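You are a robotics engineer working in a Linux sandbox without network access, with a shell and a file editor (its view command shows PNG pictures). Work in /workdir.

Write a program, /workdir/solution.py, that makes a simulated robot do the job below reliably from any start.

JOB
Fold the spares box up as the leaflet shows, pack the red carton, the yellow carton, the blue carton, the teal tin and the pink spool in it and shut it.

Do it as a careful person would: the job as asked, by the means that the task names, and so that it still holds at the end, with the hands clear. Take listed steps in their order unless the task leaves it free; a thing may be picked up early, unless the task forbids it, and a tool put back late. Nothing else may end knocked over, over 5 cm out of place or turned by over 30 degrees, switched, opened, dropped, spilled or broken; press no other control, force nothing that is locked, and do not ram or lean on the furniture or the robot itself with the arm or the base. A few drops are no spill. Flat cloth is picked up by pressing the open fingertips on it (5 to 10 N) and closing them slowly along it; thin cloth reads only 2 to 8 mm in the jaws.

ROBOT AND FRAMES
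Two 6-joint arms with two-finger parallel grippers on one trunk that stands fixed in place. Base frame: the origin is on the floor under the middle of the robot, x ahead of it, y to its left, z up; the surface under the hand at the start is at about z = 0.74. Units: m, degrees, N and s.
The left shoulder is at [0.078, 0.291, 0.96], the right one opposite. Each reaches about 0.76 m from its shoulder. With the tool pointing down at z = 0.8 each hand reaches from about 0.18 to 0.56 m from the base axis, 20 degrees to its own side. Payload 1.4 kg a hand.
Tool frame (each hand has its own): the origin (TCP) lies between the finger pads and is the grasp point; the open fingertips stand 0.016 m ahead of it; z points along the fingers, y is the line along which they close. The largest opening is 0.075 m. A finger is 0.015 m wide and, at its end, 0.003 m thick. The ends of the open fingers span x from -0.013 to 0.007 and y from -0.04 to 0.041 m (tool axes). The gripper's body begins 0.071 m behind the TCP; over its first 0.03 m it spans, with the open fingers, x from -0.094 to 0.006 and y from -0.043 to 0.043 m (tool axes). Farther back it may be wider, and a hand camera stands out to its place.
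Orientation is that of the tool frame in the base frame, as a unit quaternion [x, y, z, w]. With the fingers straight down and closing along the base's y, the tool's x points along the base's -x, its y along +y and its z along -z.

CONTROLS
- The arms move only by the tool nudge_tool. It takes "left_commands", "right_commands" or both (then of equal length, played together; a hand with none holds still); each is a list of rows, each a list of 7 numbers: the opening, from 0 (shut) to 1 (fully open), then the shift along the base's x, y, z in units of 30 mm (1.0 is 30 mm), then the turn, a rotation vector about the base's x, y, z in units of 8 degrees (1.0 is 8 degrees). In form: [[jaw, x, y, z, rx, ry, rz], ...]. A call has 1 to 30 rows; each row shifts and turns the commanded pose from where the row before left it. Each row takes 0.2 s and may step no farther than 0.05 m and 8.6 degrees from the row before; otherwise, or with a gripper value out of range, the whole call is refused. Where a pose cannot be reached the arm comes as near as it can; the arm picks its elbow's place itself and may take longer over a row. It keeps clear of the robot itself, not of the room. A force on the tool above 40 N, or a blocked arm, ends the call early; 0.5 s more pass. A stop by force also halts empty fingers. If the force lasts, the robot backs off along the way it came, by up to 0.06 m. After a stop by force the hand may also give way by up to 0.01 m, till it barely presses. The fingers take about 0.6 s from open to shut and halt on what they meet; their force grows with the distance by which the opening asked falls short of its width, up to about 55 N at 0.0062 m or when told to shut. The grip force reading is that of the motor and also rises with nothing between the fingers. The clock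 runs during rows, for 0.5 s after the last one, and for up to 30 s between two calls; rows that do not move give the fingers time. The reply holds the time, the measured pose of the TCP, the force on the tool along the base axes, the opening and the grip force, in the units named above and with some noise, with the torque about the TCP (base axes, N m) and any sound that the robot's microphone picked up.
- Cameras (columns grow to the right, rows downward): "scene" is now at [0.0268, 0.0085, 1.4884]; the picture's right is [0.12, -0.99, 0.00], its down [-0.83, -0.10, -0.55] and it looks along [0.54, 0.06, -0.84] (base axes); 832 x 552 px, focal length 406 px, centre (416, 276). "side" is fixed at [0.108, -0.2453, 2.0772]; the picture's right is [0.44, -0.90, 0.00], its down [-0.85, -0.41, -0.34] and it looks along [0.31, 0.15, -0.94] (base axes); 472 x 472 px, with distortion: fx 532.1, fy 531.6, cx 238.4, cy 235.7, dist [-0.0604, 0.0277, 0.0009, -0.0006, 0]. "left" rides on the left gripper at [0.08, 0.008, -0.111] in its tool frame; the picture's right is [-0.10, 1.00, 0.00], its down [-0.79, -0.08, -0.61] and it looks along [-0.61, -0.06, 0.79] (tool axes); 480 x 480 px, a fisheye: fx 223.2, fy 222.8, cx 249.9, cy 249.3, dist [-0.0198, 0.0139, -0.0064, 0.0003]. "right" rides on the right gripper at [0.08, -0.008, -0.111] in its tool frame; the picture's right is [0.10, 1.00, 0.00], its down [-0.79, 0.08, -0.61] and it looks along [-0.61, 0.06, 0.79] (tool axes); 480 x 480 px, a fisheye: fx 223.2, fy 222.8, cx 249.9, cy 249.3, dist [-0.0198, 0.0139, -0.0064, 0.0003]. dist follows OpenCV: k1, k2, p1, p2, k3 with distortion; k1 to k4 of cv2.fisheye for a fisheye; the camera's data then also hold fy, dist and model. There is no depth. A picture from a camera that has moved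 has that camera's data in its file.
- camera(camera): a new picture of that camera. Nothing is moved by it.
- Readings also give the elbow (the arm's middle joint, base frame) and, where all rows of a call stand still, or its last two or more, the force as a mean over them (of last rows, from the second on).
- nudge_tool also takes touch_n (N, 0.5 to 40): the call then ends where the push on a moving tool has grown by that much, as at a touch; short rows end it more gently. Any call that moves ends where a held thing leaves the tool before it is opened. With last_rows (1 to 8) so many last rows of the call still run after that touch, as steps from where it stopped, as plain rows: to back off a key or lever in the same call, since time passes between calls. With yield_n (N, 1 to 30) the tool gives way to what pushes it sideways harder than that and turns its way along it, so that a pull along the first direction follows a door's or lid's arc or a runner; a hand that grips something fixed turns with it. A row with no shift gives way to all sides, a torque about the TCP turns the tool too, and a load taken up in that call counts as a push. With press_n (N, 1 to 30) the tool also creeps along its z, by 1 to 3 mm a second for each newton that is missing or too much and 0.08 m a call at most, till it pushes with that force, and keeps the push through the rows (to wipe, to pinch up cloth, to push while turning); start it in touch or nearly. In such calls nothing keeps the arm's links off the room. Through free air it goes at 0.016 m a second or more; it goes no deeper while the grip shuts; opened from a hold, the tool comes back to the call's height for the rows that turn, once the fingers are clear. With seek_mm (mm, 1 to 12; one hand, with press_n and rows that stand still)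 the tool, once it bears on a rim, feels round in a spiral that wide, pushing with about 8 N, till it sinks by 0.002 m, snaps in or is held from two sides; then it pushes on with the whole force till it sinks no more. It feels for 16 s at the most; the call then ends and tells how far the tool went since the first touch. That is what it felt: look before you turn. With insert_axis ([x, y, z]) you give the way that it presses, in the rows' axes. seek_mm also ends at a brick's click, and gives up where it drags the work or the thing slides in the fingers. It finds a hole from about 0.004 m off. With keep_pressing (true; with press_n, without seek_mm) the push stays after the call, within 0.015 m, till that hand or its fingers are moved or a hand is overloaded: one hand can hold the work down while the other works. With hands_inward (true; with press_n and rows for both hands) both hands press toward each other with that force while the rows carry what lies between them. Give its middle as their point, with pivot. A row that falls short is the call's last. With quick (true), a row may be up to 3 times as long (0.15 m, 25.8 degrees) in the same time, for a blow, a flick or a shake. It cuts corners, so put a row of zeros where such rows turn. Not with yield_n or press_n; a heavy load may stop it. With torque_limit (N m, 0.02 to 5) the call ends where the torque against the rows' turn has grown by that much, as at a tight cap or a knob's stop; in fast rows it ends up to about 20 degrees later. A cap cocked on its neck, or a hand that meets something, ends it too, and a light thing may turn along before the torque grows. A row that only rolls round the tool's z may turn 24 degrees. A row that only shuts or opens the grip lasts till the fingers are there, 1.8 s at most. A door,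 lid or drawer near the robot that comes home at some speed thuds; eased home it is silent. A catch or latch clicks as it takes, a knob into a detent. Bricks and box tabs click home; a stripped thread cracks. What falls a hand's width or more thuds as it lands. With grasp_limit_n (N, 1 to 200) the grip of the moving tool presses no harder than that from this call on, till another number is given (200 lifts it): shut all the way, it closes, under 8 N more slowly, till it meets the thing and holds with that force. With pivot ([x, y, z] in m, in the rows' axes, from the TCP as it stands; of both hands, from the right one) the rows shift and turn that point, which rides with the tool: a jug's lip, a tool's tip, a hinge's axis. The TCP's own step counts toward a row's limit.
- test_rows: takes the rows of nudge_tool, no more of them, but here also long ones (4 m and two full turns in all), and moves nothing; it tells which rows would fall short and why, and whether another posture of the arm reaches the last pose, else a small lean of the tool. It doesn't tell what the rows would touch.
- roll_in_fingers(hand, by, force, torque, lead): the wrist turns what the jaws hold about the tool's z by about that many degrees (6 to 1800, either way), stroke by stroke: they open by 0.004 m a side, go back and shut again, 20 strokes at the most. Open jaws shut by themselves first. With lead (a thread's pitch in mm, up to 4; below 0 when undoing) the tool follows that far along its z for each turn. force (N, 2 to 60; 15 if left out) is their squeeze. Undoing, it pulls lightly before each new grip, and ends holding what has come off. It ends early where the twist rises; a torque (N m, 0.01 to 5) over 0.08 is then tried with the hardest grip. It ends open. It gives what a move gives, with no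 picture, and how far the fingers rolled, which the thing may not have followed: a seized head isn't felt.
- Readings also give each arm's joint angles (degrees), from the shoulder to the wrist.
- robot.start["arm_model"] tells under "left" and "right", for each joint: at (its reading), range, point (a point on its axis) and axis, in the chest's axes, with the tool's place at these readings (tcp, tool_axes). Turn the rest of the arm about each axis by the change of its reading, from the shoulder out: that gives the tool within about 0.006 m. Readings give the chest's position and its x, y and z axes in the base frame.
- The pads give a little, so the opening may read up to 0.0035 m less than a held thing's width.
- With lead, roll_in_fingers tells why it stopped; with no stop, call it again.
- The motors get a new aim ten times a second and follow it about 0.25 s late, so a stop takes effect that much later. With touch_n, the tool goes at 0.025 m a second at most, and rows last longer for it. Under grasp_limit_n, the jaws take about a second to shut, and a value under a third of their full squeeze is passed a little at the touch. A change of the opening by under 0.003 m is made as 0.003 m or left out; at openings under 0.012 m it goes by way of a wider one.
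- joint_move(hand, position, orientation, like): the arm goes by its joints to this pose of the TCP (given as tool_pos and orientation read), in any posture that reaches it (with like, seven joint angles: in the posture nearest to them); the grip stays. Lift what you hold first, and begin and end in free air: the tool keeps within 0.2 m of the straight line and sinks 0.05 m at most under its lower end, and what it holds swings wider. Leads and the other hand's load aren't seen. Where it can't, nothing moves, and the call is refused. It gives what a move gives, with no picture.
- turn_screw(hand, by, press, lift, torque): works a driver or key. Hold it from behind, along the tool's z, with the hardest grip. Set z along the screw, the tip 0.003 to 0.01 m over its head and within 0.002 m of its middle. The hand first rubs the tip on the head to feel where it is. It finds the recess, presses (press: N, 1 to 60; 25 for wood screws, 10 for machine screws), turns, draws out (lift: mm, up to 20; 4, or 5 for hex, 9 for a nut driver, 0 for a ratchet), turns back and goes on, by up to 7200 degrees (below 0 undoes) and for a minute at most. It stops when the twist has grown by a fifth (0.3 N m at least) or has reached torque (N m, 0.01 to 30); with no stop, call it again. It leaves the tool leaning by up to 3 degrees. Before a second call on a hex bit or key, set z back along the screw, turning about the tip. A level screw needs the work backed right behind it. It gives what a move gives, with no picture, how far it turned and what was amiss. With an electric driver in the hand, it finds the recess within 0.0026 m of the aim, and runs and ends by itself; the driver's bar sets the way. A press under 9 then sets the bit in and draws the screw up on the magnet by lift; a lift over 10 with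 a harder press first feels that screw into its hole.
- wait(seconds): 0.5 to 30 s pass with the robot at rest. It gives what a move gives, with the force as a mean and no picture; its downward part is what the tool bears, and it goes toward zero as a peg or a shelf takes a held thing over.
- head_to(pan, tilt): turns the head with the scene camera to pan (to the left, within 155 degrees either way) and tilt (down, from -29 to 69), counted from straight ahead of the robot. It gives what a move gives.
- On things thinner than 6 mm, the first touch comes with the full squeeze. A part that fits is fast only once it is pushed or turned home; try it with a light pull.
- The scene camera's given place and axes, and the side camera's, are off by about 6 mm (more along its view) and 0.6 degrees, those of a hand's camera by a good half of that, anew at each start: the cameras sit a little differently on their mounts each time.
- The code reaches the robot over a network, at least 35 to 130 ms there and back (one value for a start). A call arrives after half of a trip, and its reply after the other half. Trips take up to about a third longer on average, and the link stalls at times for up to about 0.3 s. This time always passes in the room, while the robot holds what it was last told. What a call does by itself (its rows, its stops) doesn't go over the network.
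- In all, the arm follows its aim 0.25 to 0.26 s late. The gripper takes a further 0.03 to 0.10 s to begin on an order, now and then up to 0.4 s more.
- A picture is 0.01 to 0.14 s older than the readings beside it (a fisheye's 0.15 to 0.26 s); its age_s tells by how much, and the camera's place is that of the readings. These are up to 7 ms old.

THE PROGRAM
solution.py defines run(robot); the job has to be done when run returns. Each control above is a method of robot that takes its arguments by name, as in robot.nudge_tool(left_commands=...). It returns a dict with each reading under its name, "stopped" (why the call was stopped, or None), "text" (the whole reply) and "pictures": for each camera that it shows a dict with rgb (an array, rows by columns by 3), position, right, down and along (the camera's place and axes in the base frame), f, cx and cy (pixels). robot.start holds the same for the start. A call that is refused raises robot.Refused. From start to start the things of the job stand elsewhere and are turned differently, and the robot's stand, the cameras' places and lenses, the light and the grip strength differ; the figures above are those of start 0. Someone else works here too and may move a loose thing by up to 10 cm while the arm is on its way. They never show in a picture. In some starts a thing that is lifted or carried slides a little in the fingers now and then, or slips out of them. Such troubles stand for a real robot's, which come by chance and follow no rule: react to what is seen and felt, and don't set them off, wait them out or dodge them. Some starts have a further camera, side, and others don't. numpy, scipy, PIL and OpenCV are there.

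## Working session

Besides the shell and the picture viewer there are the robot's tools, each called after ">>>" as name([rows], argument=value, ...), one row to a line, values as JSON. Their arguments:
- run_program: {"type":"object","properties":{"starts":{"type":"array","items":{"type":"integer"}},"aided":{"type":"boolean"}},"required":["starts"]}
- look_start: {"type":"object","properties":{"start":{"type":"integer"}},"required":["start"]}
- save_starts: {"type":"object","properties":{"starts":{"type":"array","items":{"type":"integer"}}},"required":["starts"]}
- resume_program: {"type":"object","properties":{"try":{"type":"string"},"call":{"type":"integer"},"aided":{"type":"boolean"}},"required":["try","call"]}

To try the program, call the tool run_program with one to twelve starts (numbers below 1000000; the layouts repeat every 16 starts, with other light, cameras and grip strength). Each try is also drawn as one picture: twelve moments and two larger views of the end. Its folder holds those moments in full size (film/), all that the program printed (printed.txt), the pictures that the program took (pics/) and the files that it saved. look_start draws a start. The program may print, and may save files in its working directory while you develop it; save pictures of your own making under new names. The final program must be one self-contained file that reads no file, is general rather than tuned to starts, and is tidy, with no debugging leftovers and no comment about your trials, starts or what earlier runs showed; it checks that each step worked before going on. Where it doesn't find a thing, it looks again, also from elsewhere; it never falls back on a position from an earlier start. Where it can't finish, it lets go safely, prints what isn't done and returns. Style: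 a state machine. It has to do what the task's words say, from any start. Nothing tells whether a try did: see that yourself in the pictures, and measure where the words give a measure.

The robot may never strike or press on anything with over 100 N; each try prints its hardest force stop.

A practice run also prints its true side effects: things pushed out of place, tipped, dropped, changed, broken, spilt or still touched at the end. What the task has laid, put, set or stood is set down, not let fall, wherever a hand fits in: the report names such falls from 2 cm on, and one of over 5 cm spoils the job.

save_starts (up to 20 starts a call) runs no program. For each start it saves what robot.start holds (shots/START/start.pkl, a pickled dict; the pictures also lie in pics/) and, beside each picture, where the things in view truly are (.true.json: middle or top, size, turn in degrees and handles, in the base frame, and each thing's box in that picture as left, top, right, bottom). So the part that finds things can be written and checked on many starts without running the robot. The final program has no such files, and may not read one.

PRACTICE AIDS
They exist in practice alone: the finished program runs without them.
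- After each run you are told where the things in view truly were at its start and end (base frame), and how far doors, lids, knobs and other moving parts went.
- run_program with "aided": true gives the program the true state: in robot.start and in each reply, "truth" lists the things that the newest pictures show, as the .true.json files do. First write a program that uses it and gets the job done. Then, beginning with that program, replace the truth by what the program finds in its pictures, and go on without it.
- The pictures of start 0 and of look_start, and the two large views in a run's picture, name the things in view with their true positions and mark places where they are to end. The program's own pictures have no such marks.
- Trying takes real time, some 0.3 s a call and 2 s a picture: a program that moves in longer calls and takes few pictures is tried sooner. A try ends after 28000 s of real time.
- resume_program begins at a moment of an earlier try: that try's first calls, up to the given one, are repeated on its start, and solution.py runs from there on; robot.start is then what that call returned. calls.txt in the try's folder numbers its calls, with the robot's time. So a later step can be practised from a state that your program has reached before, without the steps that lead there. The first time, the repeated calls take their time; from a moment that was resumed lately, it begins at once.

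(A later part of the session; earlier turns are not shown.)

View /tmp/a.png

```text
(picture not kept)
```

```bash
cd /workdir && cat src/m_machine.py src/g_watch.py
```

```text
# ---------------------------------------------------------------- the state machine

class State(Enum):
    """The states, the job's own in their order, each with its purpose and how many turns it may take."""
    SURVEY = "finding the flat box", 4
    CALIBRATE = "calibrating the arms", 7
    SIDES = "raising the sides", 18
    EARS = "folding the ears in", 22
    FRONT_WALL = "raising the front wall", 12
    ROLL_OVER = "rolling the inner wall over", 9
    TABS = "locking the tabs", 9
    LID = "raising the lid", 7
    WINGS = "folding the wings", 18
    FLAP = "folding the flap", 12
    PACK = "packing the spares", 30
    SHUT = "shutting the lid", 10
    RECOVER = "getting the hands clear", 4
    DONE = "done", 0
    GIVEN_UP = "given up", 0

    def __init__(self, purpose, turns):
        self.purpose, self.turns = purpose, turns


class Job(Packer):
    """Each state checks whether its part is done and then hands on; else it makes one attempt and comes round again."""

    def __init__(self, robot):
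        super().__init__(robot)
        self.stage, self.calibrated, self.turns, self.attempts = State.SURVEY, set(), Counter(), Counter()

    def run(self):
        handlers = {
            State.SURVEY: self.survey, State.CALIBRATE: self.calibrate_arms, State.SIDES: self.sides, State.EARS: self.ears,
            State.FRONT_WALL: self.front_wall, State.ROLL_OVER: self.inner_wall, State.TABS: self.tabs, State.LID: self.lid,
            State.WINGS: self.wings, State.FLAP: self.flap, State.PACK: self.pack, State.SHUT: self.shut, State.RECOVER: self.recover}
        state = self.stage
        while state in handlers:
            self.turns[state] += 1
            if state not in (State.RECOVER, self.stage):
                self.rig.shortfalls = 0
            if state is not State.RECOVER:
                self.stage, self.turns[State.RECOVER] = state, 0
            try:
                state = handlers[state]() if self.turns[state] <= state.turns else State.GIVEN_UP
            except (Trouble, ValueError) as trouble:
                print(f"Trouble while {state.purpose}: {trouble}")
                state = State.RECOVER
        if state is State.DONE:
            print("The box is folded, packed and shut.")
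        else:
            self.give_up()

    def survey(self):
        self.rig.move({hand: [goal] for hand, goal in PARKED.items()}, 150, free=True)
        self.find_flat_box()
        self.find_spares()
        return State.CALIBRATE

    def calibrate_arms(self):
        hand = next((hand for hand in HANDS if hand not in self.calibrated), None)
        if hand is None:
            return State.SIDES
        self.attempts[hand] += 1
        before, agreed = self.box, self.calibrate(hand, self.attempts[hand])
        self.look()
        if agreed and self.moved_by(before) < 5:
            self.calibrated.add(hand)
        else:
            self.arms[hand].errors *= 0
        return State.CALIBRATE

    def sides(self):
        order = ("near side", "far side") if self.box[0, 3] > 405 else ("far side", "near side")
        name = next((name for name in order if self.angles[name] < 85), None)
        if name is None:
            return State.EARS
        if self.angles[name] > 15 or self.start_side(name):
            self.sweep_side(name)
        return State.SIDES

    def splayed(self, names, least):
        """A part that stands out too far; the more folds of it have fallen just short, the less is asked."""
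        return next((name for name in names if self.angles[name] < least - np.clip(4 * self.attempts[name] - 4, 0, 8)), None)

    def ears(self):
        name = self.splayed(EARS, 81)
        if name is None:
            return State.FRONT_WALL
        self.fold_ear(name)
        self.attempts[name] += 68 < self.angles[name] < 81
        return State.EARS

    def front_wall(self):
        if self.angles["front"] > 28:
            return State.ROLL_OVER
        if self.front_slope() > 10 or self.start_front():
            self.lift_front()
        return State.FRONT_WALL

    def inner_wall(self):
        if self.is_rolled():
            return State.TABS
        self.roll_over()
        return State.ROLL_OVER

    def is_rolled(self):
        return self.angles["front"] > 78 and self.angles["top"] + self.angles["inner"] > 150

    def tabs(self):
        if self.is_rolled():
            self.press_tabs()
        if not self.is_rolled():
            return State.ROLL_OVER
        if self.rig.clicks >= 2:
            self.angles.update(TRAY)
            self.rigid = tuple(TRAY)
            return State.LID
        self.seat_tabs()
        return State.TABS

    def lid(self):
        if self.angles["back"] > 22 and self.elevation() > 28:
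            return State.WINGS
        self.raise_lid()
        return State.LID

    def wings(self):
        name = self.splayed(WINGS, 83)
        if name is None:
            return State.FLAP
        try:
            self.fold_wing(name)
        except Cramped:
            if self.packed:
                raise
            return State.PACK  # with the spares out of the way there is more room
        self.attempts[name] += 72 < self.angles[name] < 83
        return State.WINGS

    def flap(self):
        if self.angles["flap"] > 65:
            return State.PACK
        self.fold_flap(141 + 5 * np.clip(self.attempts["flap"] - 1, 0, 3))
        self.attempts["flap"] += self.angles["flap"] > 50
        return State.FLAP

    def pack(self):
        self.find_spares()
        for name in SPARES:
            if name not in self.spares:
                self.search_spare(name)
            if name in self.packed and not self.is_inside(name):
                self.packed.remove(name)
            if name not in self.packed:
                self.pack_spare(name)
                return State.PACK
        return State.SHUT if self.angles["flap"] > 65 else State.WINGS

    def shut(self):
        if self.is_tucked() and self.angles["back"] > 81 and self.elevation() > 173 and self.likeness > 0.8:
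            self.find_spares()
            if not any(seen.match > 0.5 for seen in self.spares.values()):
                return State.DONE
            self.guesses = AJAR
            raise Trouble("spares are still to be seen")
        if not self.is_tucked() and (self.splayed(WINGS, 83) or self.angles["flap"] < 60):
            return State.WINGS
        self.shut_lid()
        return State.SHUT

    def recover(self):
        if self.box is not None:
            self.let_go()
            if len(self.calibrated) == len(HANDS):
                self.look_out(0, 170)
            self.review(*(hand for hand in HANDS if not self.is_parked(hand)), slack=12)
        return self.stage

    def let_go(self):
        """Frees both hands as far as it can be done."""
        if self.rig.carrying:
            with suppress(Trouble):
                self.put_back()
        with suppress(Trouble):
            self.go_both(self.eased("left"), self.eased("right"), speed=60)
        for hand in sorted(HANDS[::-1], key=lambda hand: self.headroom(hand) < -10):
            for move in (self.withdraw, self.park):
                with suppress(Trouble):
                    if not self.is_parked(hand):
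                        move(hand)

    def give_up(self):
        if self.box is not None:
            self.let_go()
        states, first = list(State), State.WINGS if self.stage is State.PACK and self.angles["flap"] <= 65 else self.stage
        print("Not done:", ", ".join(state.purpose for state in states[states.index(first):states.index(State.RECOVER)]))


def run(robot):
    Job(robot).run()
# ---------------------------------------------------------------- keeping track of the box

PARKED = {"left": Goal((290, 450, 930), stance(30, 15), OPEN), "right": Goal((230, -570, 950), stance(-55, 20), OPEN)}
STOPS = {"front": 90.5, "back": 90.5}  # the sides let these walls go no farther


def family(names):
    """Some panels with all that hang on them."""
    result = set(names)
    for name, panel in PANELS.items():
        if panel.parent in result:
            result.add(name)
    return result


def merit(fit):
    return fit.merit


def slid(box, u, v, yaw):
    return box @ pose(turn(Z * yaw), (u, v, 0))


def slide(start, end, count):
    """Evenly spaced poses of the box on its way over the table, the last of them the end."""
    motion = inverse(start) @ end
    return np.array([slid(start, *motion[:2, 3] * share, bearing(motion[:3, 0]) * share) for share in np.arange(1, count + 1) / count])


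class Watch:
    """What is known of the box and the spares, and the looks that keep it true."""

    def __init__(self, robot):
        self.rig = Rig(robot)
        self.arms = self.rig.arms
        self.box = self.table = None
        self.angles = dict.fromkeys(NAMES[1:], 0.0)
        self.rigid = ()  # the creases that can no longer move
        self.spares = {}
        self.head_error = np.eye(4)
        self.likeness = 0  # the share of the box's edges that the last look found where they belong

    def view(self, camera):
        picture = self.rig.picture(camera)
        if camera in HANDS:
            return picture, self.arms[camera].camera
        place = picture.pose @ self.head_error
        for arm in self.arms.values():
            picture.hide(apply(inverse(place), arm.balls(arm.joints[None], [arm.width], arm.errors)[0]), RADII)
        return picture, place

    def find_flat_box(self):
        """Finds the flat blank, and from its known size the error in the scene camera's pose."""
        for x, y in ((430, -150), (350, -350), (450, 150), (600, -150)):
            self.rig.face((x, y, TABLE_Z))
            picture = self.rig.picture("scene")
            box = find_blank(picture)
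            fit = Fit([picture], lambda x: ([inverse(slid(box, *x[:3])) @ picture.pose @ pose(turn(x[3:6]), x[6:])], {}),
                      [8, 8, 1.5, 0.4, 0.4, 0.4, 3, 3, 6], passes=((30, 1.0), (12, 0.4), (5, 0), (4, 0)))
            if fit.share > 0.7 and fit.matched > 70:
                self.box, self.head_error = slid(box, *fit.x[:3]), pose(turn(fit.x[3:6]), fit.x[6:])
                self.table = Table(picture, picture.pose @ self.head_error, self.box)
                return
        raise Trouble("the flat box is nowhere to be seen")

    def find_spares(self):
        view = self.view("scene")
        sightings = {name: find_spare(name, *view, apply(self.box, (0, 130, 0)), 420) for name in SPARES}
        self.spares = {name: sighting for name, sighting in sightings.items() if sighting}

    def fit(self, views, box, angles, slack, loose, **more):
        """Fits the box's place (within about slack) and the loose angles (within about their values) to some views."""
        def model(x):
            drift = x[-9:] if slack else np.zeros(9)
            cameras = [about(apply(camera, 140 * Z), drift[3:6], drift[6:]) @ camera if picture.fisheye else camera
                       for picture, camera in views]
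            return ([inverse(slid(box, *drift[:3])) @ camera for camera in cameras],
                    {**angles, **{name: min(angles[name] + change, STOPS.get(name, 180)) for name, change in zip(loose, x)}})
        spread = list(loose.values()) + [slack, slack, slack / 3.5, 0.4, 0.4, 1, 1, 1, 1] * bool(slack)
        fit = Fit([picture for picture, _ in views], model, spread, **more)
        fit.box = slid(box, *fit.x[-9:-6]) if slack else box
        return fit

    def look(self, hand_views=(), guesses=({},), slack=5, held=False):
        """Measures the box's place and the creases named in the guesses, of which the first is the likeliest.

        A box that is held can't have gone far, and the arms may hide it.
        """
        views = [self.view("scene"), *hand_views]
        angles, doubted = {**self.angles, **guesses[0]}, dict.fromkeys(guesses[0], 5)
        loose = {**{name: 2 for name, angle in angles.items() if abs(angle) > 3 and name not in self.rigid}, **doubted}
        fit = self.fit(views, self.box, angles, slack, loose)
        if fit.share < 0.8:
            fit = max(fit, *(self.fit(views, self.box, {**angles, **guess}, 1.5 * slack, loose) for guess in guesses), key=merit)
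        if fit.share < 0.72 and not held:
            wide = max((self.fit(views[:1], slid(self.box, *offset), angles, 25, {})
                        for offset in product((0, -60, 60), (0, -60, 60), (0, -18, 18))), key=merit)
            wide = self.fit(views, wide.box, angles, 4, loose)
            fit = wide if wide.merit > fit.merit + 5 else fit
        if len(guesses) > 1:
            views = [(picture, fit.box @ camera) for (picture, _), camera in zip(views, fit.cameras)]
            rivals = [self.fit(views, fit.box, {**fit.angles, **guess}, max(slack - 5, 0), doubted, passes=((20, 1.0), (4, 0)))
                      for guess in guesses]
            best = max(rivals, key=lambda each: each.merit + (each is rivals[0]))
            fit = self.fit(views, best.box, best.angles, 2, loose, passes=((8, 0.4), (4, 0)))
        self.likeness = fit.share
        if fit.share > 0.6 and fit.matched > 25:
            self.box = fit.box
            self.angles.update({name: fit.angles[name] for name in doubted})
        elif not held:
            raise Trouble("the box doesn't look as it should")
```

```bash
cd /workdir && head -3 runs/102_start75/calls.txt | cut -c1-200; awk 'NR>=560' runs/102_start75/calls.txt | cut -c1-60 | awk '{printf "%s | ", $0} END{print ""}' | cut -c1-7000; ls runs/102_start75/pics | grep png | awk -F_ '$1>=590' | tr '\n' ' '
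```

```text
1 4.4 s nudge_tool
2 5.7 s head_to
3 5.8 s camera
560 1385.6 s nudge_tool | 561 1386.5 s nudge_tool | 562 1391.7 s nudge_tool | 563 1391.8 s camera | 564 1397.8 s nudge_tool | 565 1397.8 s camera | 566 1398.5 s camera | 567 1410.0 s nudge_tool | 568 1412.7 s nudge_tool | 569 1412.8 s camera | 570 1412.8 s camera | 571 1414.8 s nudge_tool | 572 1417.7 s nudge_tool | 573 1422.1 s nudge_tool | 574 1423.6 s nudge_tool | 575 1425.0 s nudge_tool | 576 1425.1 s camera | 577 1431.8 s nudge_tool | 578 1432.6 s nudge_tool | 579 1432.7 s camera | 580 1437.6 s nudge_tool | 581 1437.7 s camera | 582 1437.8 s camera | 583 1439.6 s nudge_tool | 584 1439.8 s camera | 585 1441.3 s nudge_tool | 586 1442.2 s nudge_tool | 587 1443.2 s nudge_tool | 588 1444.6 s nudge_tool | 589 1448.4 s nudge_tool | 590 1455.0 s nudge_tool | 591 1456.0 s nudge_tool | 592 1457.0 s nudge_tool | 593 1458.1 s nudge_tool | 594 1460.7 s nudge_tool | 595 1462.7 s nudge_tool | 596 1464.4 s nudge_tool | 597 1464.5 s camera | 598 1469.5 s nudge_tool | 599 1469.6 s camera | 600 1469.9 s camera | 601 1476.1 s nudge_tool | 602 1476.2 s camera | 603 1476.3 s camera | 604 1478.0 s nudge_tool | 605 1478.1 s camera | 606 1479.6 s nudge_tool | 607 1480.5 s nudge_tool | 608 1481.9 s nudge_tool | 609 1485.2 s nudge_tool | 610 1492.0 s nudge_tool | 611 1496.0 s nudge_tool | 612 1496.9 s nudge_tool | 613 1497.9 s nudge_tool | 614 1500.2 s nudge_tool | 615 1502.0 s nudge_tool | 616 1503.6 s nudge_tool | 617 1503.7 s camera | 618 1508.7 s nudge_tool | 619 1508.8 s camera | 620 1509.1 s camera | 621 1518.7 s nudge_tool | 622 1518.9 s camera | 623 1519.0 s camera | 624 1520.8 s nudge_tool | 625 1520.9 s camera | 626 1522.4 s nudge_tool | 627 1523.8 s nudge_tool | 628 1527.2 s nudge_tool | 629 1529.6 s nudge_tool | 630 1532.4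 s nudge_tool | 631 1534.4 s nudge_tool | 632 1535.5 s nudge_tool | 633 1537.1 s nudge_tool | 634 1538.9 s nudge_tool | 635 1540.1 s nudge_tool | 636 1544.9 s nudge_tool | 637 1548.9 s nudge_tool | 638 1549.0 s camera | 639 1553.0 s nudge_tool | 640 1553.1 s camera | 641 1553.4 s camera | 642 1563.4 s nudge_tool | 643 1563.5 s camera | 644 1563.5 s camera | 645 1565.4 s nudge_tool | 646 1565.5 s camera | 647 1567.3 s nudge_tool | 648 1568.7 s nudge_tool | 649 1571.9 s nudge_tool | 650 1575.9 s nudge_tool | 651 1576.8 s nudge_tool | 652 1577.8 s nudge_tool | 653 1580.2 s nudge_tool | 654 1582.1 s nudge_tool | 655 1583.7 s nudge_tool | 656 1583.8 s camera | 657 1588.8 s nudge_tool | 658 1588.9 s camera | 659 1589.3 s camera | 660 1594.7 s nudge_tool | 661 1594.7 s camera | 662 1594.8 s camera | 663 1596.7 s nudge_tool | 664 1596.9 s camera | 665 1597.9 s nudge_tool | 666 1598.8 s nudge_tool | 667 1600.2 s nudge_tool | 668 1603.6 s nudge_tool | 669 1610.2 s nudge_tool | 670 1611.7 s nudge_tool | 671 1612.7 s nudge_tool | 672 1613.7 s nudge_tool | 673 1616.3 s nudge_tool | 674 1618.2 s nudge_tool | 675 1620.0 s nudge_tool | 676 1620.1 s camera | 677 1625.9 s nudge_tool | 678 1626.0 s camera | 679 1626.3 s camera | 680 1632.2 s nudge_tool | 681 1632.3 s camera | 682 1632.3 s camera | 683 1634.1 s nudge_tool | 684 1634.2 s camera | 685 1635.4 s nudge_tool | 686 1636.3 s nudge_tool | 687 1637.3 s nudge_tool | 688 1638.7 s nudge_tool | 689 1642.5 s nudge_tool | 690 1644.3 s nudge_tool | 691 1647.0 s nudge_tool | 692 1647.9 s nudge_tool | 693 1648.7 s nudge_tool | 694 1654.9 s nudge_tool | 695 1656.7 s nudge_tool | 696 1657.9 s nudge_tool | 697 1661.3 s nudge_tool | 698 1665.4 s nudge_tool | 699 1665.5 s camera | 700 1669.5 s nudge_tool | 701 1669.6 s camera | 702 1669.9 s camera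 | 703 1677.0 s nudge_tool | 704 1677.1 s camera | 705 1679.8 s nudge_tool | 706 1679.8 s camera | 707 1683.1 s nudge_tool | 708 1683.2 s camera | 709 1687.4 s nudge_tool | 710 1693.7 s nudge_tool | 711 1693.7 s camera | 712 1693.8 s camera | 713 1695.6 s nudge_tool | 714 1695.7 s camera | 715 1696.7 s nudge_tool | 716 1698.0 s nudge_tool | 717 1702.1 s nudge_tool | 718 1706.3 s nudge_tool | 719 1707.3 s nudge_tool | 720 1708.5 s nudge_tool | 721 1711.0 s nudge_tool | 722 1713.0 s nudge_tool | 723 1714.8 s nudge_tool | 724 1714.9 s camera | 725 1720.7 s nudge_tool | 726 1720.7 s camera | 727 1721.1 s camera | 728 1728.2 s nudge_tool | 729 1728.2 s camera | 730 1733.3 s nudge_tool | 731 1738.0 s nudge_tool | 732 1738.1 s camera | 733 1738.1 s camera | 734 1739.9 s nudge_tool | 735 1742.7 s nudge_tool | 736 1745.7 s nudge_tool | 737 1747.9 s nudge_tool | 738 1752.8 s nudge_tool | 739 1754.8 s nudge_tool | 740 1756.2 s nudge_tool | 741 1761.6 s nudge_tool | 742 1763.2 s nudge_tool | 743 1764.8 s nudge_tool | 744 1766.2 s nudge_tool | 745 1767.3 s nudge_tool | 746 1769.1 s nudge_tool | 747 1770.5 s nudge_tool | 748 1770.5 s camera | 749 1770.6 s camera | 750 1772.8 s nudge_tool | 751 1774.4 s nudge_tool | 752 1775.9 s nudge_tool | 753 1777.1 s nudge_tool | 754 1778.3 s nudge_tool | 755 1779.0 s nudge_tool | 756 1780.0 s nudge_tool | 757 1781.0 s nudge_tool | 758 1782.5 s nudge_tool | 759 1783.5 s nudge_tool | 760 1786.2 s nudge_tool | 761 1786.3 s camera | 762 1786.3 s camera | 763 1789.1 s nudge_tool | 764 1792.7 s nudge_tool | 765 1795.7 s nudge_tool | 766 1799.0 s nudge_tool | 767 1802.8 s nudge_tool | 768 1802.9 s camera | 769 1807.1 s nudge_tool | 770 1807.2 s camera | 771 1808.6 s camera | 
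600_right.png 602_scene.png 603_scene.png 606_right.png 607_scene.png 613_right.png 616_scene.png 618_left.png 619_scene.png 621_left.png 634_left.png 636_scene.png 637_scene.png 639_left.png 640_scene.png 642_left.png 654_left.png 656_scene.png 657_scene.png 659_left.png 660_scene.png 662_left.png 675_left.png 677_scene.png 678_scene.png 680_left.png 681_scene.png 683_left.png 693_left.png 695_scene.png 696_scene.png 698_left.png 699_scene.png 701_left.png 713_left.png 715_scene.png 716_scene.png 718_left.png 719_scene.png 721_left.png 736_left.png 738_scene.png 739_scene.png 741_left.png 743_left.png 745_left.png 748_left.png 749_scene.png 751_left.png 761_left.png 763_scene.png 764_scene.png 766_left.png 769_left.png 770_scene.png 785_left.png 786_scene.png 798_left.png 799_scene.png 805_left.png 807_scene.png 808_scene.png 
```

View /workdir/runs/102_start75/film.png

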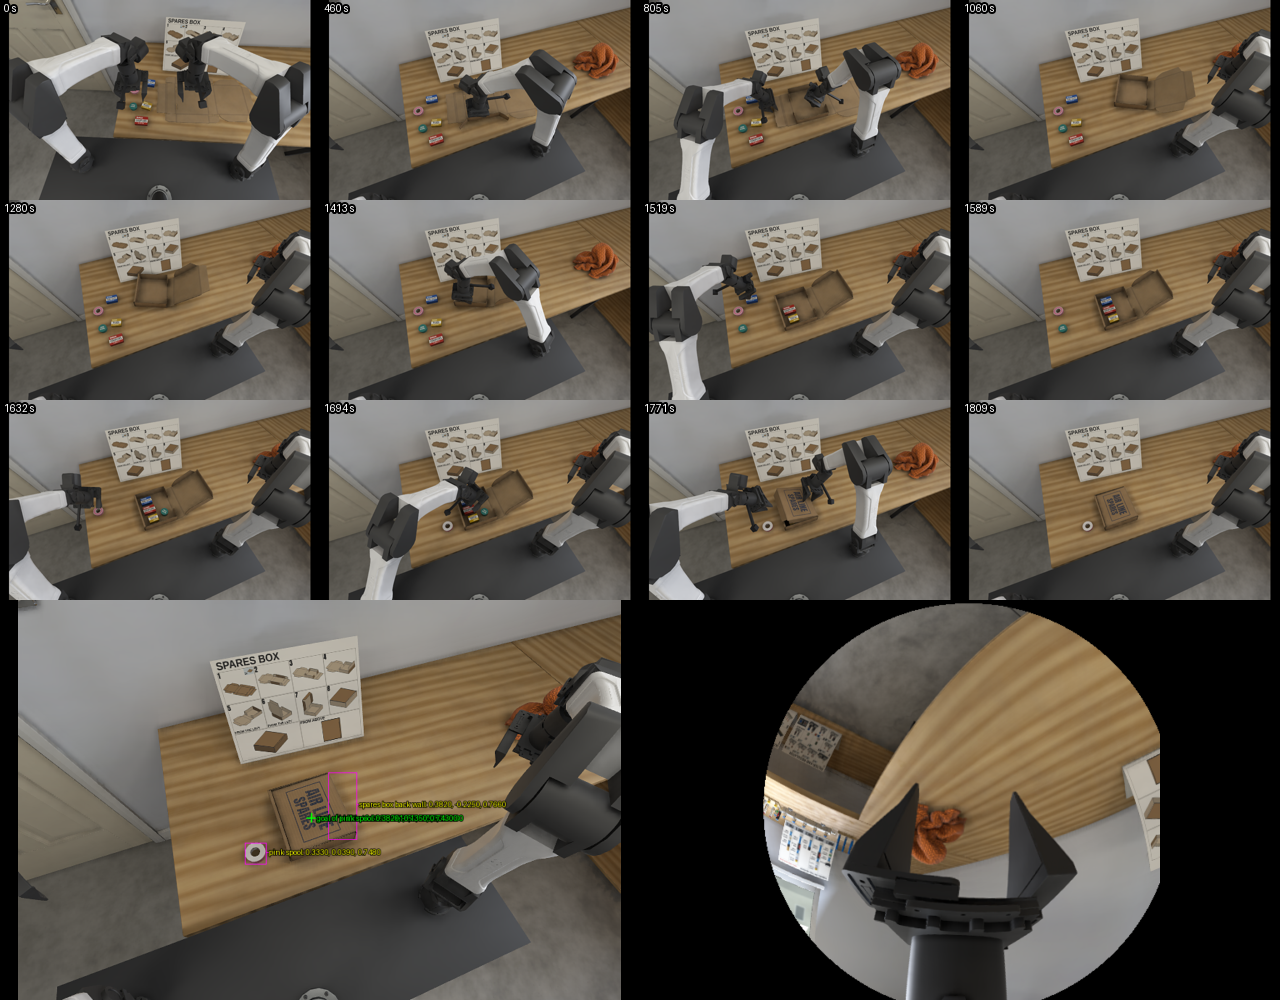

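```bash
cd /workdir && cat src/f_rig.py; python3 - <<'E'
import cv2,numpy as np
d='runs/102_start75/pics/'
def L(n): return cv2.imread(d+n+'_left.png')
def S(n): return cv2.resize(cv2.imread(d+n+'_scene.png')[130:430,180:530],(560,480),interpolation=cv2.INTER_CUBIC)
r1=np.hstack([S('719'),L('721'),L('736')]); r2=np.hstack([S('739'),L('741'),L('751')])
cv2.imwrite('/tmp/a.png',np.vstack([r1,r2]))
E
```

```text
# ---------------------------------------------------------------- the robot

HANDS = ("left", "right")
FULL_GRIP = 200


class Trouble(Exception):
    """A step went wrong."""


class Cramped(Trouble):
    """There is no room for a step."""


class Shortfall(Trouble):
    """The robot has kept an arm from meeting its body or the other arm."""


def other(hand):
    return HANDS[hand == "left"]


def stance(yaw=0.0, pitch=0.0, roll=0.0):
    """Tool axes: straight down with the camera behind, turned by roll, tips swung ahead by pitch, all turned by yaw."""
    return turn(Z * yaw) @ turn(-Y * pitch) @ turn(Z * roll) @ np.diag([-1.0, 1.0, -1.0])


def upright(yaw, lean):
    """Tool axes: straight down and turned by yaw, then the body leant toward u and v by so many degrees."""
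    return turn(np.cross(Z, (*lean[:2], 0))) @ stance(yaw)


def jaw(sign, width):
    """The end of one finger's inner face in the tool frame."""
    return TIP + Y * sign * width / 2


class Rig:
    """Moves the hands to true poses and takes pictures."""

    def __init__(self, robot):
        self.robot = robot
        self.arms = {hand: Arm(hand, robot.start) for hand in HANDS}
        self.head = 1000 * np.asarray(robot.start["pictures"]["scene"]["position"])
        self.clicks = self.shortfalls = 0
        self.carrying = False

    def call(self, control, **arguments):
        try:
            reply = getattr(self.robot, control)(**arguments)
        except self.robot.Refused as refusal:
            raise Trouble(f"refused: {refusal}") from None
        if "left_tool_pos" in reply:
            for arm in self.arms.values():
                arm.read(reply)
        self.clicks += sum(line.count("click") for line in reply.get("text", "").splitlines() if line.startswith("heard"))
        return reply

    def picture(self, camera):
        picture = Picture(self.call("camera", camera=camera)["pictures"][camera])
        if camera in HANDS:
            arm = self.arms[camera]
            arm.joints = arm.solve(picture.pose @ inverse(arm.nominal_mount))
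        return picture

    def face(self, place):
        """Turns the head toward a place."""
        sight = np.asarray(place) - self.head
        tilt = atan(-sight[2], np.hypot(*sight[:2]))
        self.call("head_to", pan=float(bearing(sight)), tilt=float(min(tilt, 68)))

    def move(self, paths, speed=120.0, rest=0, free=False, **options):
        """Takes each hand through its goals, at a speed in mm/s: in straight lines or, in free air, by its joints."""
        arms = {hand: self.arms[hand] for hand in paths}
        tracks = {hand: [(arm.aim - arm.lead, arm.goal)] for hand, arm in arms.items()}
        for ends in zip(*paths.values()):
            legs, count = {}, 1
            for (hand, arm), end in zip(arms.items(), ends):
                (aim, start), end_aim = tracks[hand][-1], arm.posture(end)
                if room(end_aim) < -3:
                    self.shortfalls += 1
                    raise Trouble(f"the {hand} hand can't reach its place")
                way = max(np.linalg.norm(apply(arm.chain(end_aim)[0] - arm.chain(aim)[0], TIP)),
                          abs(end.opening - start.opening) / 2, (np.abs(end_aim - aim) * (6, 6, 6, 3.5, 3.5, 3.5)).max(),
                          4.5 * np.linalg.norm(rotvec(end.axes @ start.axes.T)))
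                legs[hand], count = (aim, start, end_aim, end), max(count, int(np.ceil(way / (0.2 * speed))))
            for hand, (aim, start, end_aim, end) in legs.items():
                for share in np.arange(1, count + 1) / count:
                    goal = start.toward(end, share)
                    tracks[hand].append((aim + (end_aim - aim) * share if free else arms[hand].posture(goal), goal))
        self.play({hand: self.ahead(arms[hand], track + track[-1:] * rest) for hand, track in tracks.items()}, options)
        for arm in arms.values() if free else ():
            drift = arm.joints + arm.lead - arm.aim
            arm.aim = arm.aim + drift - 0.7 * np.clip(drift, -0.6, 0.6)

    @staticmethod
    def ahead(arm, track):
        """A track with each joint's aim ahead by as much as friction holds it back."""
        result = [(arm.aim, arm.goal)]
        for (before, _), (joints, goal) in zip(track, track[1:]):
            arm.lead = np.clip(arm.lead + joints - before, -LAG, LAG)
            result.append((np.clip(joints + arm.lead, *LIMITS), goal))
        return result

    def rows(self, hand, track):
        poses = self.arms[hand].chain(np.array([joints for joints, _ in track]))[0]
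        return np.array([[np.clip(goal.opening / OPEN, 0, 1), *(b[:3, 3] - a[:3, 3]) / 30, *rotvec(b @ inverse(a)) / 8]
                         for a, b, (_, goal) in zip(poses, poses[1:], track[1:])])

    def play(self, tracks, options):
        """Sends tracks of joint aims as rows, and takes them up again after a harmless stop."""
        stops = 0
        while len(next(iter(tracks.values()))) > 1:
            rows = {hand: self.rows(hand, track[:31]) for hand, track in tracks.items()}
            steps = np.vstack(list(rows.values()))
            if np.linalg.norm(steps[:, 1:4], axis=1).max() > 1.6 or np.linalg.norm(steps[:, 4:], axis=1).max() > 1.06:
                tracks = {hand: track[:1] + [step for a, b in zip(track, track[1:]) for step in (((a[0] + b[0]) / 2, b[1]), b)]
                          for hand, track in tracks.items()}
                continue
            reply = self.call("nudge_tool", **{f"{hand}_commands": rows[hand].tolist() for hand in rows}, **options)
            stop, done = reply["stopped"], len(steps) // len(rows)
            done = min(done, int(re.search(r"row (\d+)|$", stop or reply["text"].partition("out of reach")[2])[1] or done))
            resting = {hand: (arm.aim, arm.goal) for hand, arm in self.arms.items() if hand not in tracks}
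            for hand, arm in self.arms.items():
                if hand in tracks:
                    arm.aim, arm.goal = tracks[hand][done]
                if stop or f"{hand} hand out of reach" in reply["text"] and np.linalg.norm(arm.goal.force) < 2:
                    arm.aim_here(arm.goal.opening)
            if "out of reach" in reply["text"]:
                self.shortfalls += 1
                raise Shortfall("a hand fell short of its way")
            if stop:
                stops += 1
                if stops > 5 or not self.is_harmless(stop, resting):
                    raise Trouble(stop)
                self.press_again(resting)
            tracks = {hand: [(self.arms[hand].aim, self.arms[hand].goal)] + track[done + (not stop):] for hand, track in tracks.items()}

    def is_harmless(self, stop, resting):
        """Whether a stop only tells that a card's edge has left the fingers, or of a jolt to a hand that holds the card down."""
        if "left the tool" in stop:
            return not self.carrying
        return any(f"({hand} hand)" in stop and goal.force[2] < -10 for hand, (_, goal) in resting.items())

    def press_again(self, resting):
        """Gives a resting hand back the push that a stop has taken from it."""
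        for hand, (aim, goal) in resting.items():
            if goal.force.any():
                self.play({hand: [(joints, goal) for joints in np.linspace(self.arms[hand].aim, aim, 9)]}, {})
```

View /tmp/a.png

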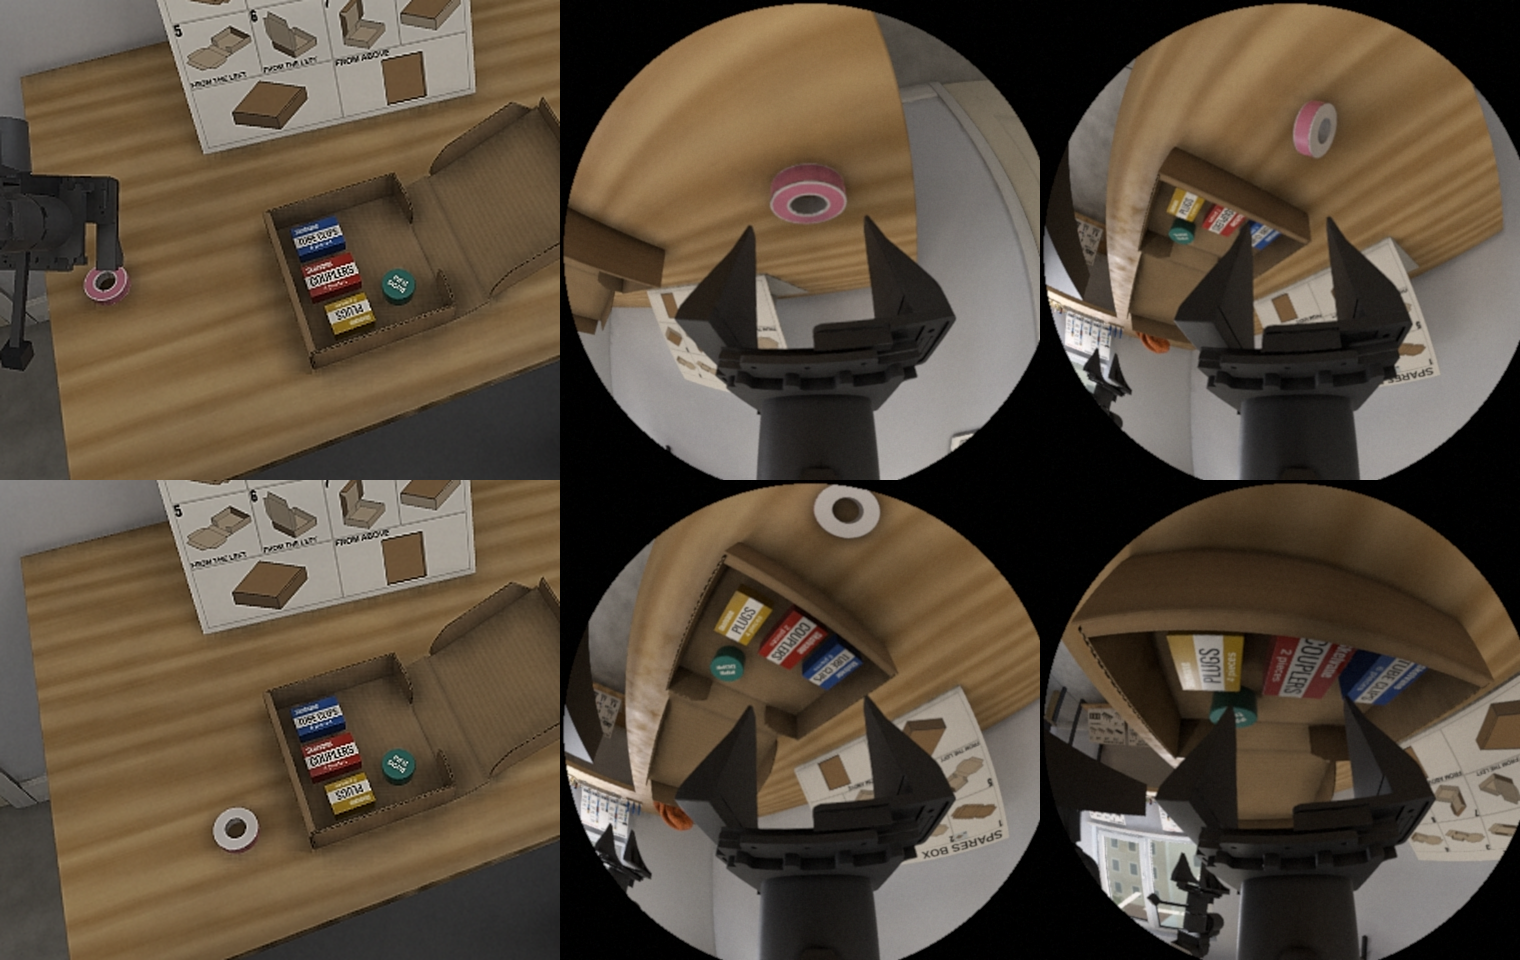

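```bash
cd /workdir && grep -l "TROUBLE.*held thing left.*pack_spare" runs/*/log.txt; for f in $(grep -l "TROUBLE.*held thing left.*pack_spare" runs/*/log.txt | tail -4); do echo == $f; n=$(grep -n "TROUBLE.*held thing left.*pack_spare" $f | head -1 | cut -d: -f1); sed -n "$((n-3)),$((n+8))p" $f | cut -c1-190; done
```

```text
runs/081_start1/log.txt
runs/081_start4/log.txt
runs/082_start1/log.txt
runs/094_start36/log.txt
runs/097_start32/log.txt
runs/101_start62/log.txt
== runs/082_start1/log.txt
    607 pack_spare+13 L[-19 359 4] off[-1 0 -1] F[0 1 0] w41.0 g11 
! 608 ['stopped in row 10 (left hand): the held thing left the tool; the commanded pose is now the measured one']
    608 pack_spare+16 L[-42 -42 88] off[19 336 -1] F[0 0 2] w21.1 g0 BW=29
# TROUBLE stopped in row 10 (left hand): the held thing left the tool; the commanded pose is now the measured one play<move<go<go<pack_spare
@ 608 recover t=1505
    609 put_back+6 L[-19 359 4] off[0 -1 20] F[-6 1 24] w0.0 g0 L=6 BW=24
    610 put_back+7 L[-19 359 4] off[1 0 22] F[0 0 2] w62.0 g0 
    611 withdraw+6 L[-18 360 26] off[1 -2 0] F[0 0 -1] w75.0 g0 
    612 withdraw+8 L[-27 361 61] off[0 -2 -1] F[0 0 -1] w75.0 g0 
    613 rise+5 L[-27 361 73] off[0 -1 0] F[-1 0 -1] w75.0 g0 
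    plan  look_out 0.0/0 [-45 20 0 170 130] at [378 -99 0]  0s
    618 look 75 275 0.96 d[0 0 0] err[-1 -2 -1]  0s
== runs/094_start36/log.txt
    564 pack_spare+18 L[-203 226 6] off[-1 0 -1] F[0 0 0] w44.6 g10 
! 565 ['stopped in row 7 (left hand): the held thing left the tool; the commanded pose is now the measured one']
    565 pack_spare+21 L[0 33 88] off[-205 194 0] F[0 1 -1] w14.0 g0 
# TROUBLE stopped in row 7 (left hand): the held thing left the tool; the commanded pose is now the measured one play<move<go<go<pack_spare
@ 565 recover t=1388
    566 put_back+6 L[-203 226 6] off[-1 -1 17] F[-11 5 30] w0.0 g12 
    567 put_back+7 L[-203 226 6] off[22 -12 19] F[-5 -1 14] w64.0 g0 
    568 let_go+6 L[-181 213 25]off[1 -1 1]F[0 0 0] R[-57 -501 212]off[0 0 0]F[-1 0 0] 
    569 withdraw+5 L[-180 213 27] off[0 0 0] F[1 -1 -1] w75.0 g0 
    570 withdraw+7 L[-194 229 56] off[1 1 0] F[0 -1 -2] w75.0 g0 
    571 rise+5 L[-194 229 74] off[0 1 0] F[1 0 -2] w75.0 g0 
    plan  look_out 0.0/0 [-45 20 0 170 130] at [430 -107 -17]  0s
== runs/097_start32/log.txt
    578 pack_spare+18 L[62 223 10] off[-4 1 -4] F[-2 -1 0] w40.9 g12 
! 579 ['stopped in row 7 (left hand): the held thing left the tool; the commanded pose is now the measured one']
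    579 pack_spare+21 L[-59 33 88] off[102 173 -2] F[3 -1 1] w27.0 g0 
# TROUBLE stopped in row 7 (left hand): the held thing left the tool; the commanded pose is now the measured one play<move<go<go<pack_spare
@ 579 recover t=1457
    580 put_back+6 L[62 223 10] off[2 0 13] F[6 -3 4] w0.0 g0 
    581 put_back+7 L[62 223 10] off[2 -1 12] F[0 0 0] w60.1 g0 
    582 let_go+6 L[64 222 22]off[-1 0 1]F[-4 1 0] R[-102 -506 210]off[0 0 0]F[0 0 0] 
    583 withdraw+5 L[63 222 23] off[-1 0 1] F[-1 0 0] w74.1 g0 
    584 withdraw+7 L[65 228 58] off[-1 1 -3] F[-1 0 -1] w74.1 g0 
    585 rise+5 L[65 228 76] off[0 0 -2] F[-2 0 -1] w74.1 g0 
    plan  look_out 0.0/0 [-45 20 0 170 130] at [415 -89 -10]  0s
== runs/101_start62/log.txt
    619 pack_spare+19 L[-262 101 9] off[-1 0 0] F[0 0 1] w46.8 g10 
! 620 ['stopped in row 4 (left hand): the held thing left the tool; the commanded pose is now the measured one']
    620 pack_spare+22 L[0 33 88] off[-261 68 -25] F[2 -1 -1] w27.2 g0 
# TROUBLE stopped in row 4 (left hand): the held thing left the tool; the commanded pose is now the measured one play<move<go<go<pack_spare
@ 620 recover t=1539
    621 put_back+6 L[-262 101 9] off[-1 -1 14] F[-2 6 18] w0.4 g0 
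    622 put_back+7 L[-262 101 9] off[-11 -12 21] F[-4 4 19] w56.0 g0 
    623 let_go+6 L[-274 89 30]off[0 -1 3]F[-3 1 2] R[-67 -492 209]off[0 0 0]F[0 -1 0] 
    624 withdraw+5 L[-274 88 34] off[-2 -2 2] F[0 0 1] w70.4 g0 
    625 withdraw+7 L[-268 111 60] off[0 -1 0] F[2 1 -2] w70.8 g0 
    626 rise+5 L[-268 111 72] off[-1 0 0] F[0 0 0] w70.8 g0 
    plan  look_out 0.0/0 [-45 20 0 170 130] at [451 -125 -19]  0s
```

```bash
cd /workdir && cat src/i_moves.py | sed -n 1,175p
```

```text
# ---------------------------------------------------------------- moves that many steps share

SIGNS = ((1,), (-1,))
WORK_SPOT = vec(410, -160)  # where both hands reach the box best


def face_grip(point, heading, flip, opening=0):
    """A grip on a flat panel's two faces, with the fingers pointing along heading."""
    return Goal(point, np.array([np.cross(flip * Z, heading), flip * Z, heading]).T, opening)


def presser(u, v, yaw, lean, force):
    """Open fingers that press the card on the table."""
    return Goal((u, v, CARD), upright(yaw, -lean * vec(cos(yaw), sin(yaw))), 60, force=force)


class Hands(Planner):
    """Moves of the hands, with goals in the box frame."""

    def __init__(self, robot):
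        super().__init__(robot)
        self.guesses = [{}]

    def here(self, hand):
        return self.arms[hand].goal.moved(inverse(self.box))

    def off(self, hand, goal):
        """How far a hand is read to be from a goal."""
        return apply(inverse(self.box), self.arms[hand].at(goal.anchor)) - goal.place

    def go(self, hand, *goals, speed=40, rest=0, **options):
        self.rig.move({hand: [goal.moved(self.box) for goal in goals]}, speed, rest, **options)

    def go_both(self, left, right, speed, rest=0):
        self.rig.move({"left": [left.moved(self.box)], "right": [right.moved(self.box)]}, speed, rest)

    def fly(self, hand, goal):
        self.rig.move({hand: self.route(hand, goal.moved(self.box))}, 160, rest=1, free=True, grasp_limit_n=FULL_GRIP)

    def rise(self, hand):
        start = self.here(hand).slack()
        clear = self.above(hand, start)
        if clear.place[2] > start.place[2]:
            with suppress(Shortfall):
                self.go(hand, start, clear, speed=90)

    def headroom(self, hand):
        return self.leeway(hand, self.above(hand, self.here(hand)))

    def travel(self, hand, goal):
        """Takes a hand to just over a goal, and returns that place."""
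        self.rise(hand)
        self.fly(hand, self.above(hand, goal))
        return self.here(hand)

    def eased(self, hand):
        """The goal that keeps a hand where it is, without any push."""
        arm = self.arms[hand]
        return Goal(arm.at(), arm.tool[:3, :3], arm.goal.opening).moved(inverse(self.box))

    def withdraw(self, hand):
        """Opens a hand and draws it back along its fingers."""
        arm, eased = self.arms[hand], self.eased(hand)
        opened = eased.but(opening=min(arm.width + 14, OPEN))
        way = [goal for goal in map(opened.back, (12, 24, 36)) if room(arm.posture(goal.moved(self.box))) > 2]
        self.go(hand, eased, opened, rest=2)
        if way and self.leeway(hand, opened) < 0:
            self.go(hand, *way)

    def is_parked(self, hand):
        return np.linalg.norm(self.arms[hand].at() - PARKED[hand].place) < 50

    def park(self, *hands):
        for hand in sorted(hands, key=self.headroom, reverse=True):
            if not self.is_parked(hand):
                self.rise(hand)
                self.fly(hand, PARKED[hand].moved(inverse(self.box)))

    def look_out(self, u, v):
        """Takes the left hand to where its camera has a view from over a place."""
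        def make(yaw, lean, *place):
            return {"left": [Goal(place, stance(yaw, lean), OPEN)]}
        goal, = make(*self.choose(make, [(-45, 40), (20, 15), (u, 30), (v, 30), (130, 10)]).values)["left"]
        self.travel("left", goal)

    def confirm(self, hand, *names):
        """A last look from near by before a hand closes in."""
        before, held = self.box, not self.is_parked(other(hand))
        self.look([self.view(hand)], [{name: self.angles[name] for name in names}], 2.5 if held else 5, held)
        if self.moved_by(before) > 20:
            raise Trouble("the box has been moved")

    def moved_by(self, before):
        return np.linalg.norm(apply(self.box - before, RIMS[0]), axis=1).max()

    def expect(self, outcome, *mishaps):
        """Notes how some creases may stand after the next move: as meant, anywhere short of that, or as after a mishap."""
        count = 2 + int(max(abs(angle - self.angles[name]) for name, angle in outcome.items()) / 22)
        self.guesses = [{name: angle + share * (self.angles[name] - angle) for name, angle in outcome.items()}
                        for share in np.linspace(0, 1, count)] + [{**outcome, **mishap} for mishap in mishaps]

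    def review(self, *hands, slack=5):
        """Takes both hands away and sees what a move has done; a hand that is named has a look on its way."""
        views = []
        for hand in hands:
            self.rise(hand)
            if self.headroom(other(hand)) > -10:
                with suppress(Cramped, Shortfall):
                    self.park(other(hand))
            views.append(self.view(hand))
        self.park(*HANDS)
        self.look(views, self.guesses, slack)
        self.guesses = [{}]

    def settle(self, hand, goal):
        """Brings a hand in free air right to a goal; returns the shift that this took."""
        shift = np.zeros(3)
        for _ in range(3):
            self.go(hand, goal.but(shift), speed=70, rest=1)
            miss = self.off(hand, goal)
            if np.linalg.norm(miss) < 1.5:
                break
            shift -= 0.8 * miss
        return shift

    def trace(self, hand, goals):
        """Leads a hand through goals, each time making up for what it missed the last one by; returns that shift."""
        shift = np.zeros(3)
        for goal in goals:
            self.go(hand, goal.but(shift), speed=35)
            shift = np.clip(shift - 0.6 * self.off(hand, goal), -20, 20)
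        return shift

    def sink(self, hand, goal):
        """Takes a hand down to a goal, pushing the harder the more it is held back."""
        depth = 0
        for _ in range(3):
            self.go(hand, goal.but(-Z * depth), speed=35, rest=1)
            if self.off(hand, goal)[2] < 3:
                break
            depth = min(depth + 1.5 * self.off(hand, goal)[2], 20)

    def feel_table(self, hand, goal):
        """Lowers a hand on to a goal on the table; returns how high it then reads."""
        for depth in (3, 7, 11):
            self.go(hand, goal.slack(-Z * depth), speed=30, rest=1)
            if self.off(hand, goal)[2] + depth > 2.8:
                break
        return self.off(hand, goal)[2]

    def hold_down(self, hand, goal):
        self.travel(hand, goal)
        self.confirm(hand)
        self.go(hand, goal.slack(Z * 8), speed=80)
        self.go(hand, goal.slack(-Z * 1.5), goal, speed=30)

    def wall_grip(self, wall, flip, along, lean):
        panel = PANELS[wall]
        point = panel.hinge + 20 * panel.outward + along * np.abs(panel.axis) + Z * 3.5 * (wall == "front")
        grip = face_grip(point, -panel.outward, flip, 40)
        return grip.but(axes=grip.axes @ turn(-Y * lean)).moved(panel_frames({wall: 90})[wall])

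    def take_wall(self, hand, grip):
        over = self.travel(hand, grip)
        self.confirm(hand)
        self.go(hand, over, grip, speed=60)
        self.close_on_card(hand, grip)

    def close_on_card(self, hand, grip):
        self.go(hand, grip.but(opening=0), rest=4, grasp_limit_n=40)
        if self.arms[hand].width > 12:
            self.go(hand, grip.but(opening=0), rest=4)
        if not self.holds_card(hand):
            raise Trouble(f"the {hand} hand hasn't closed on the card")
```

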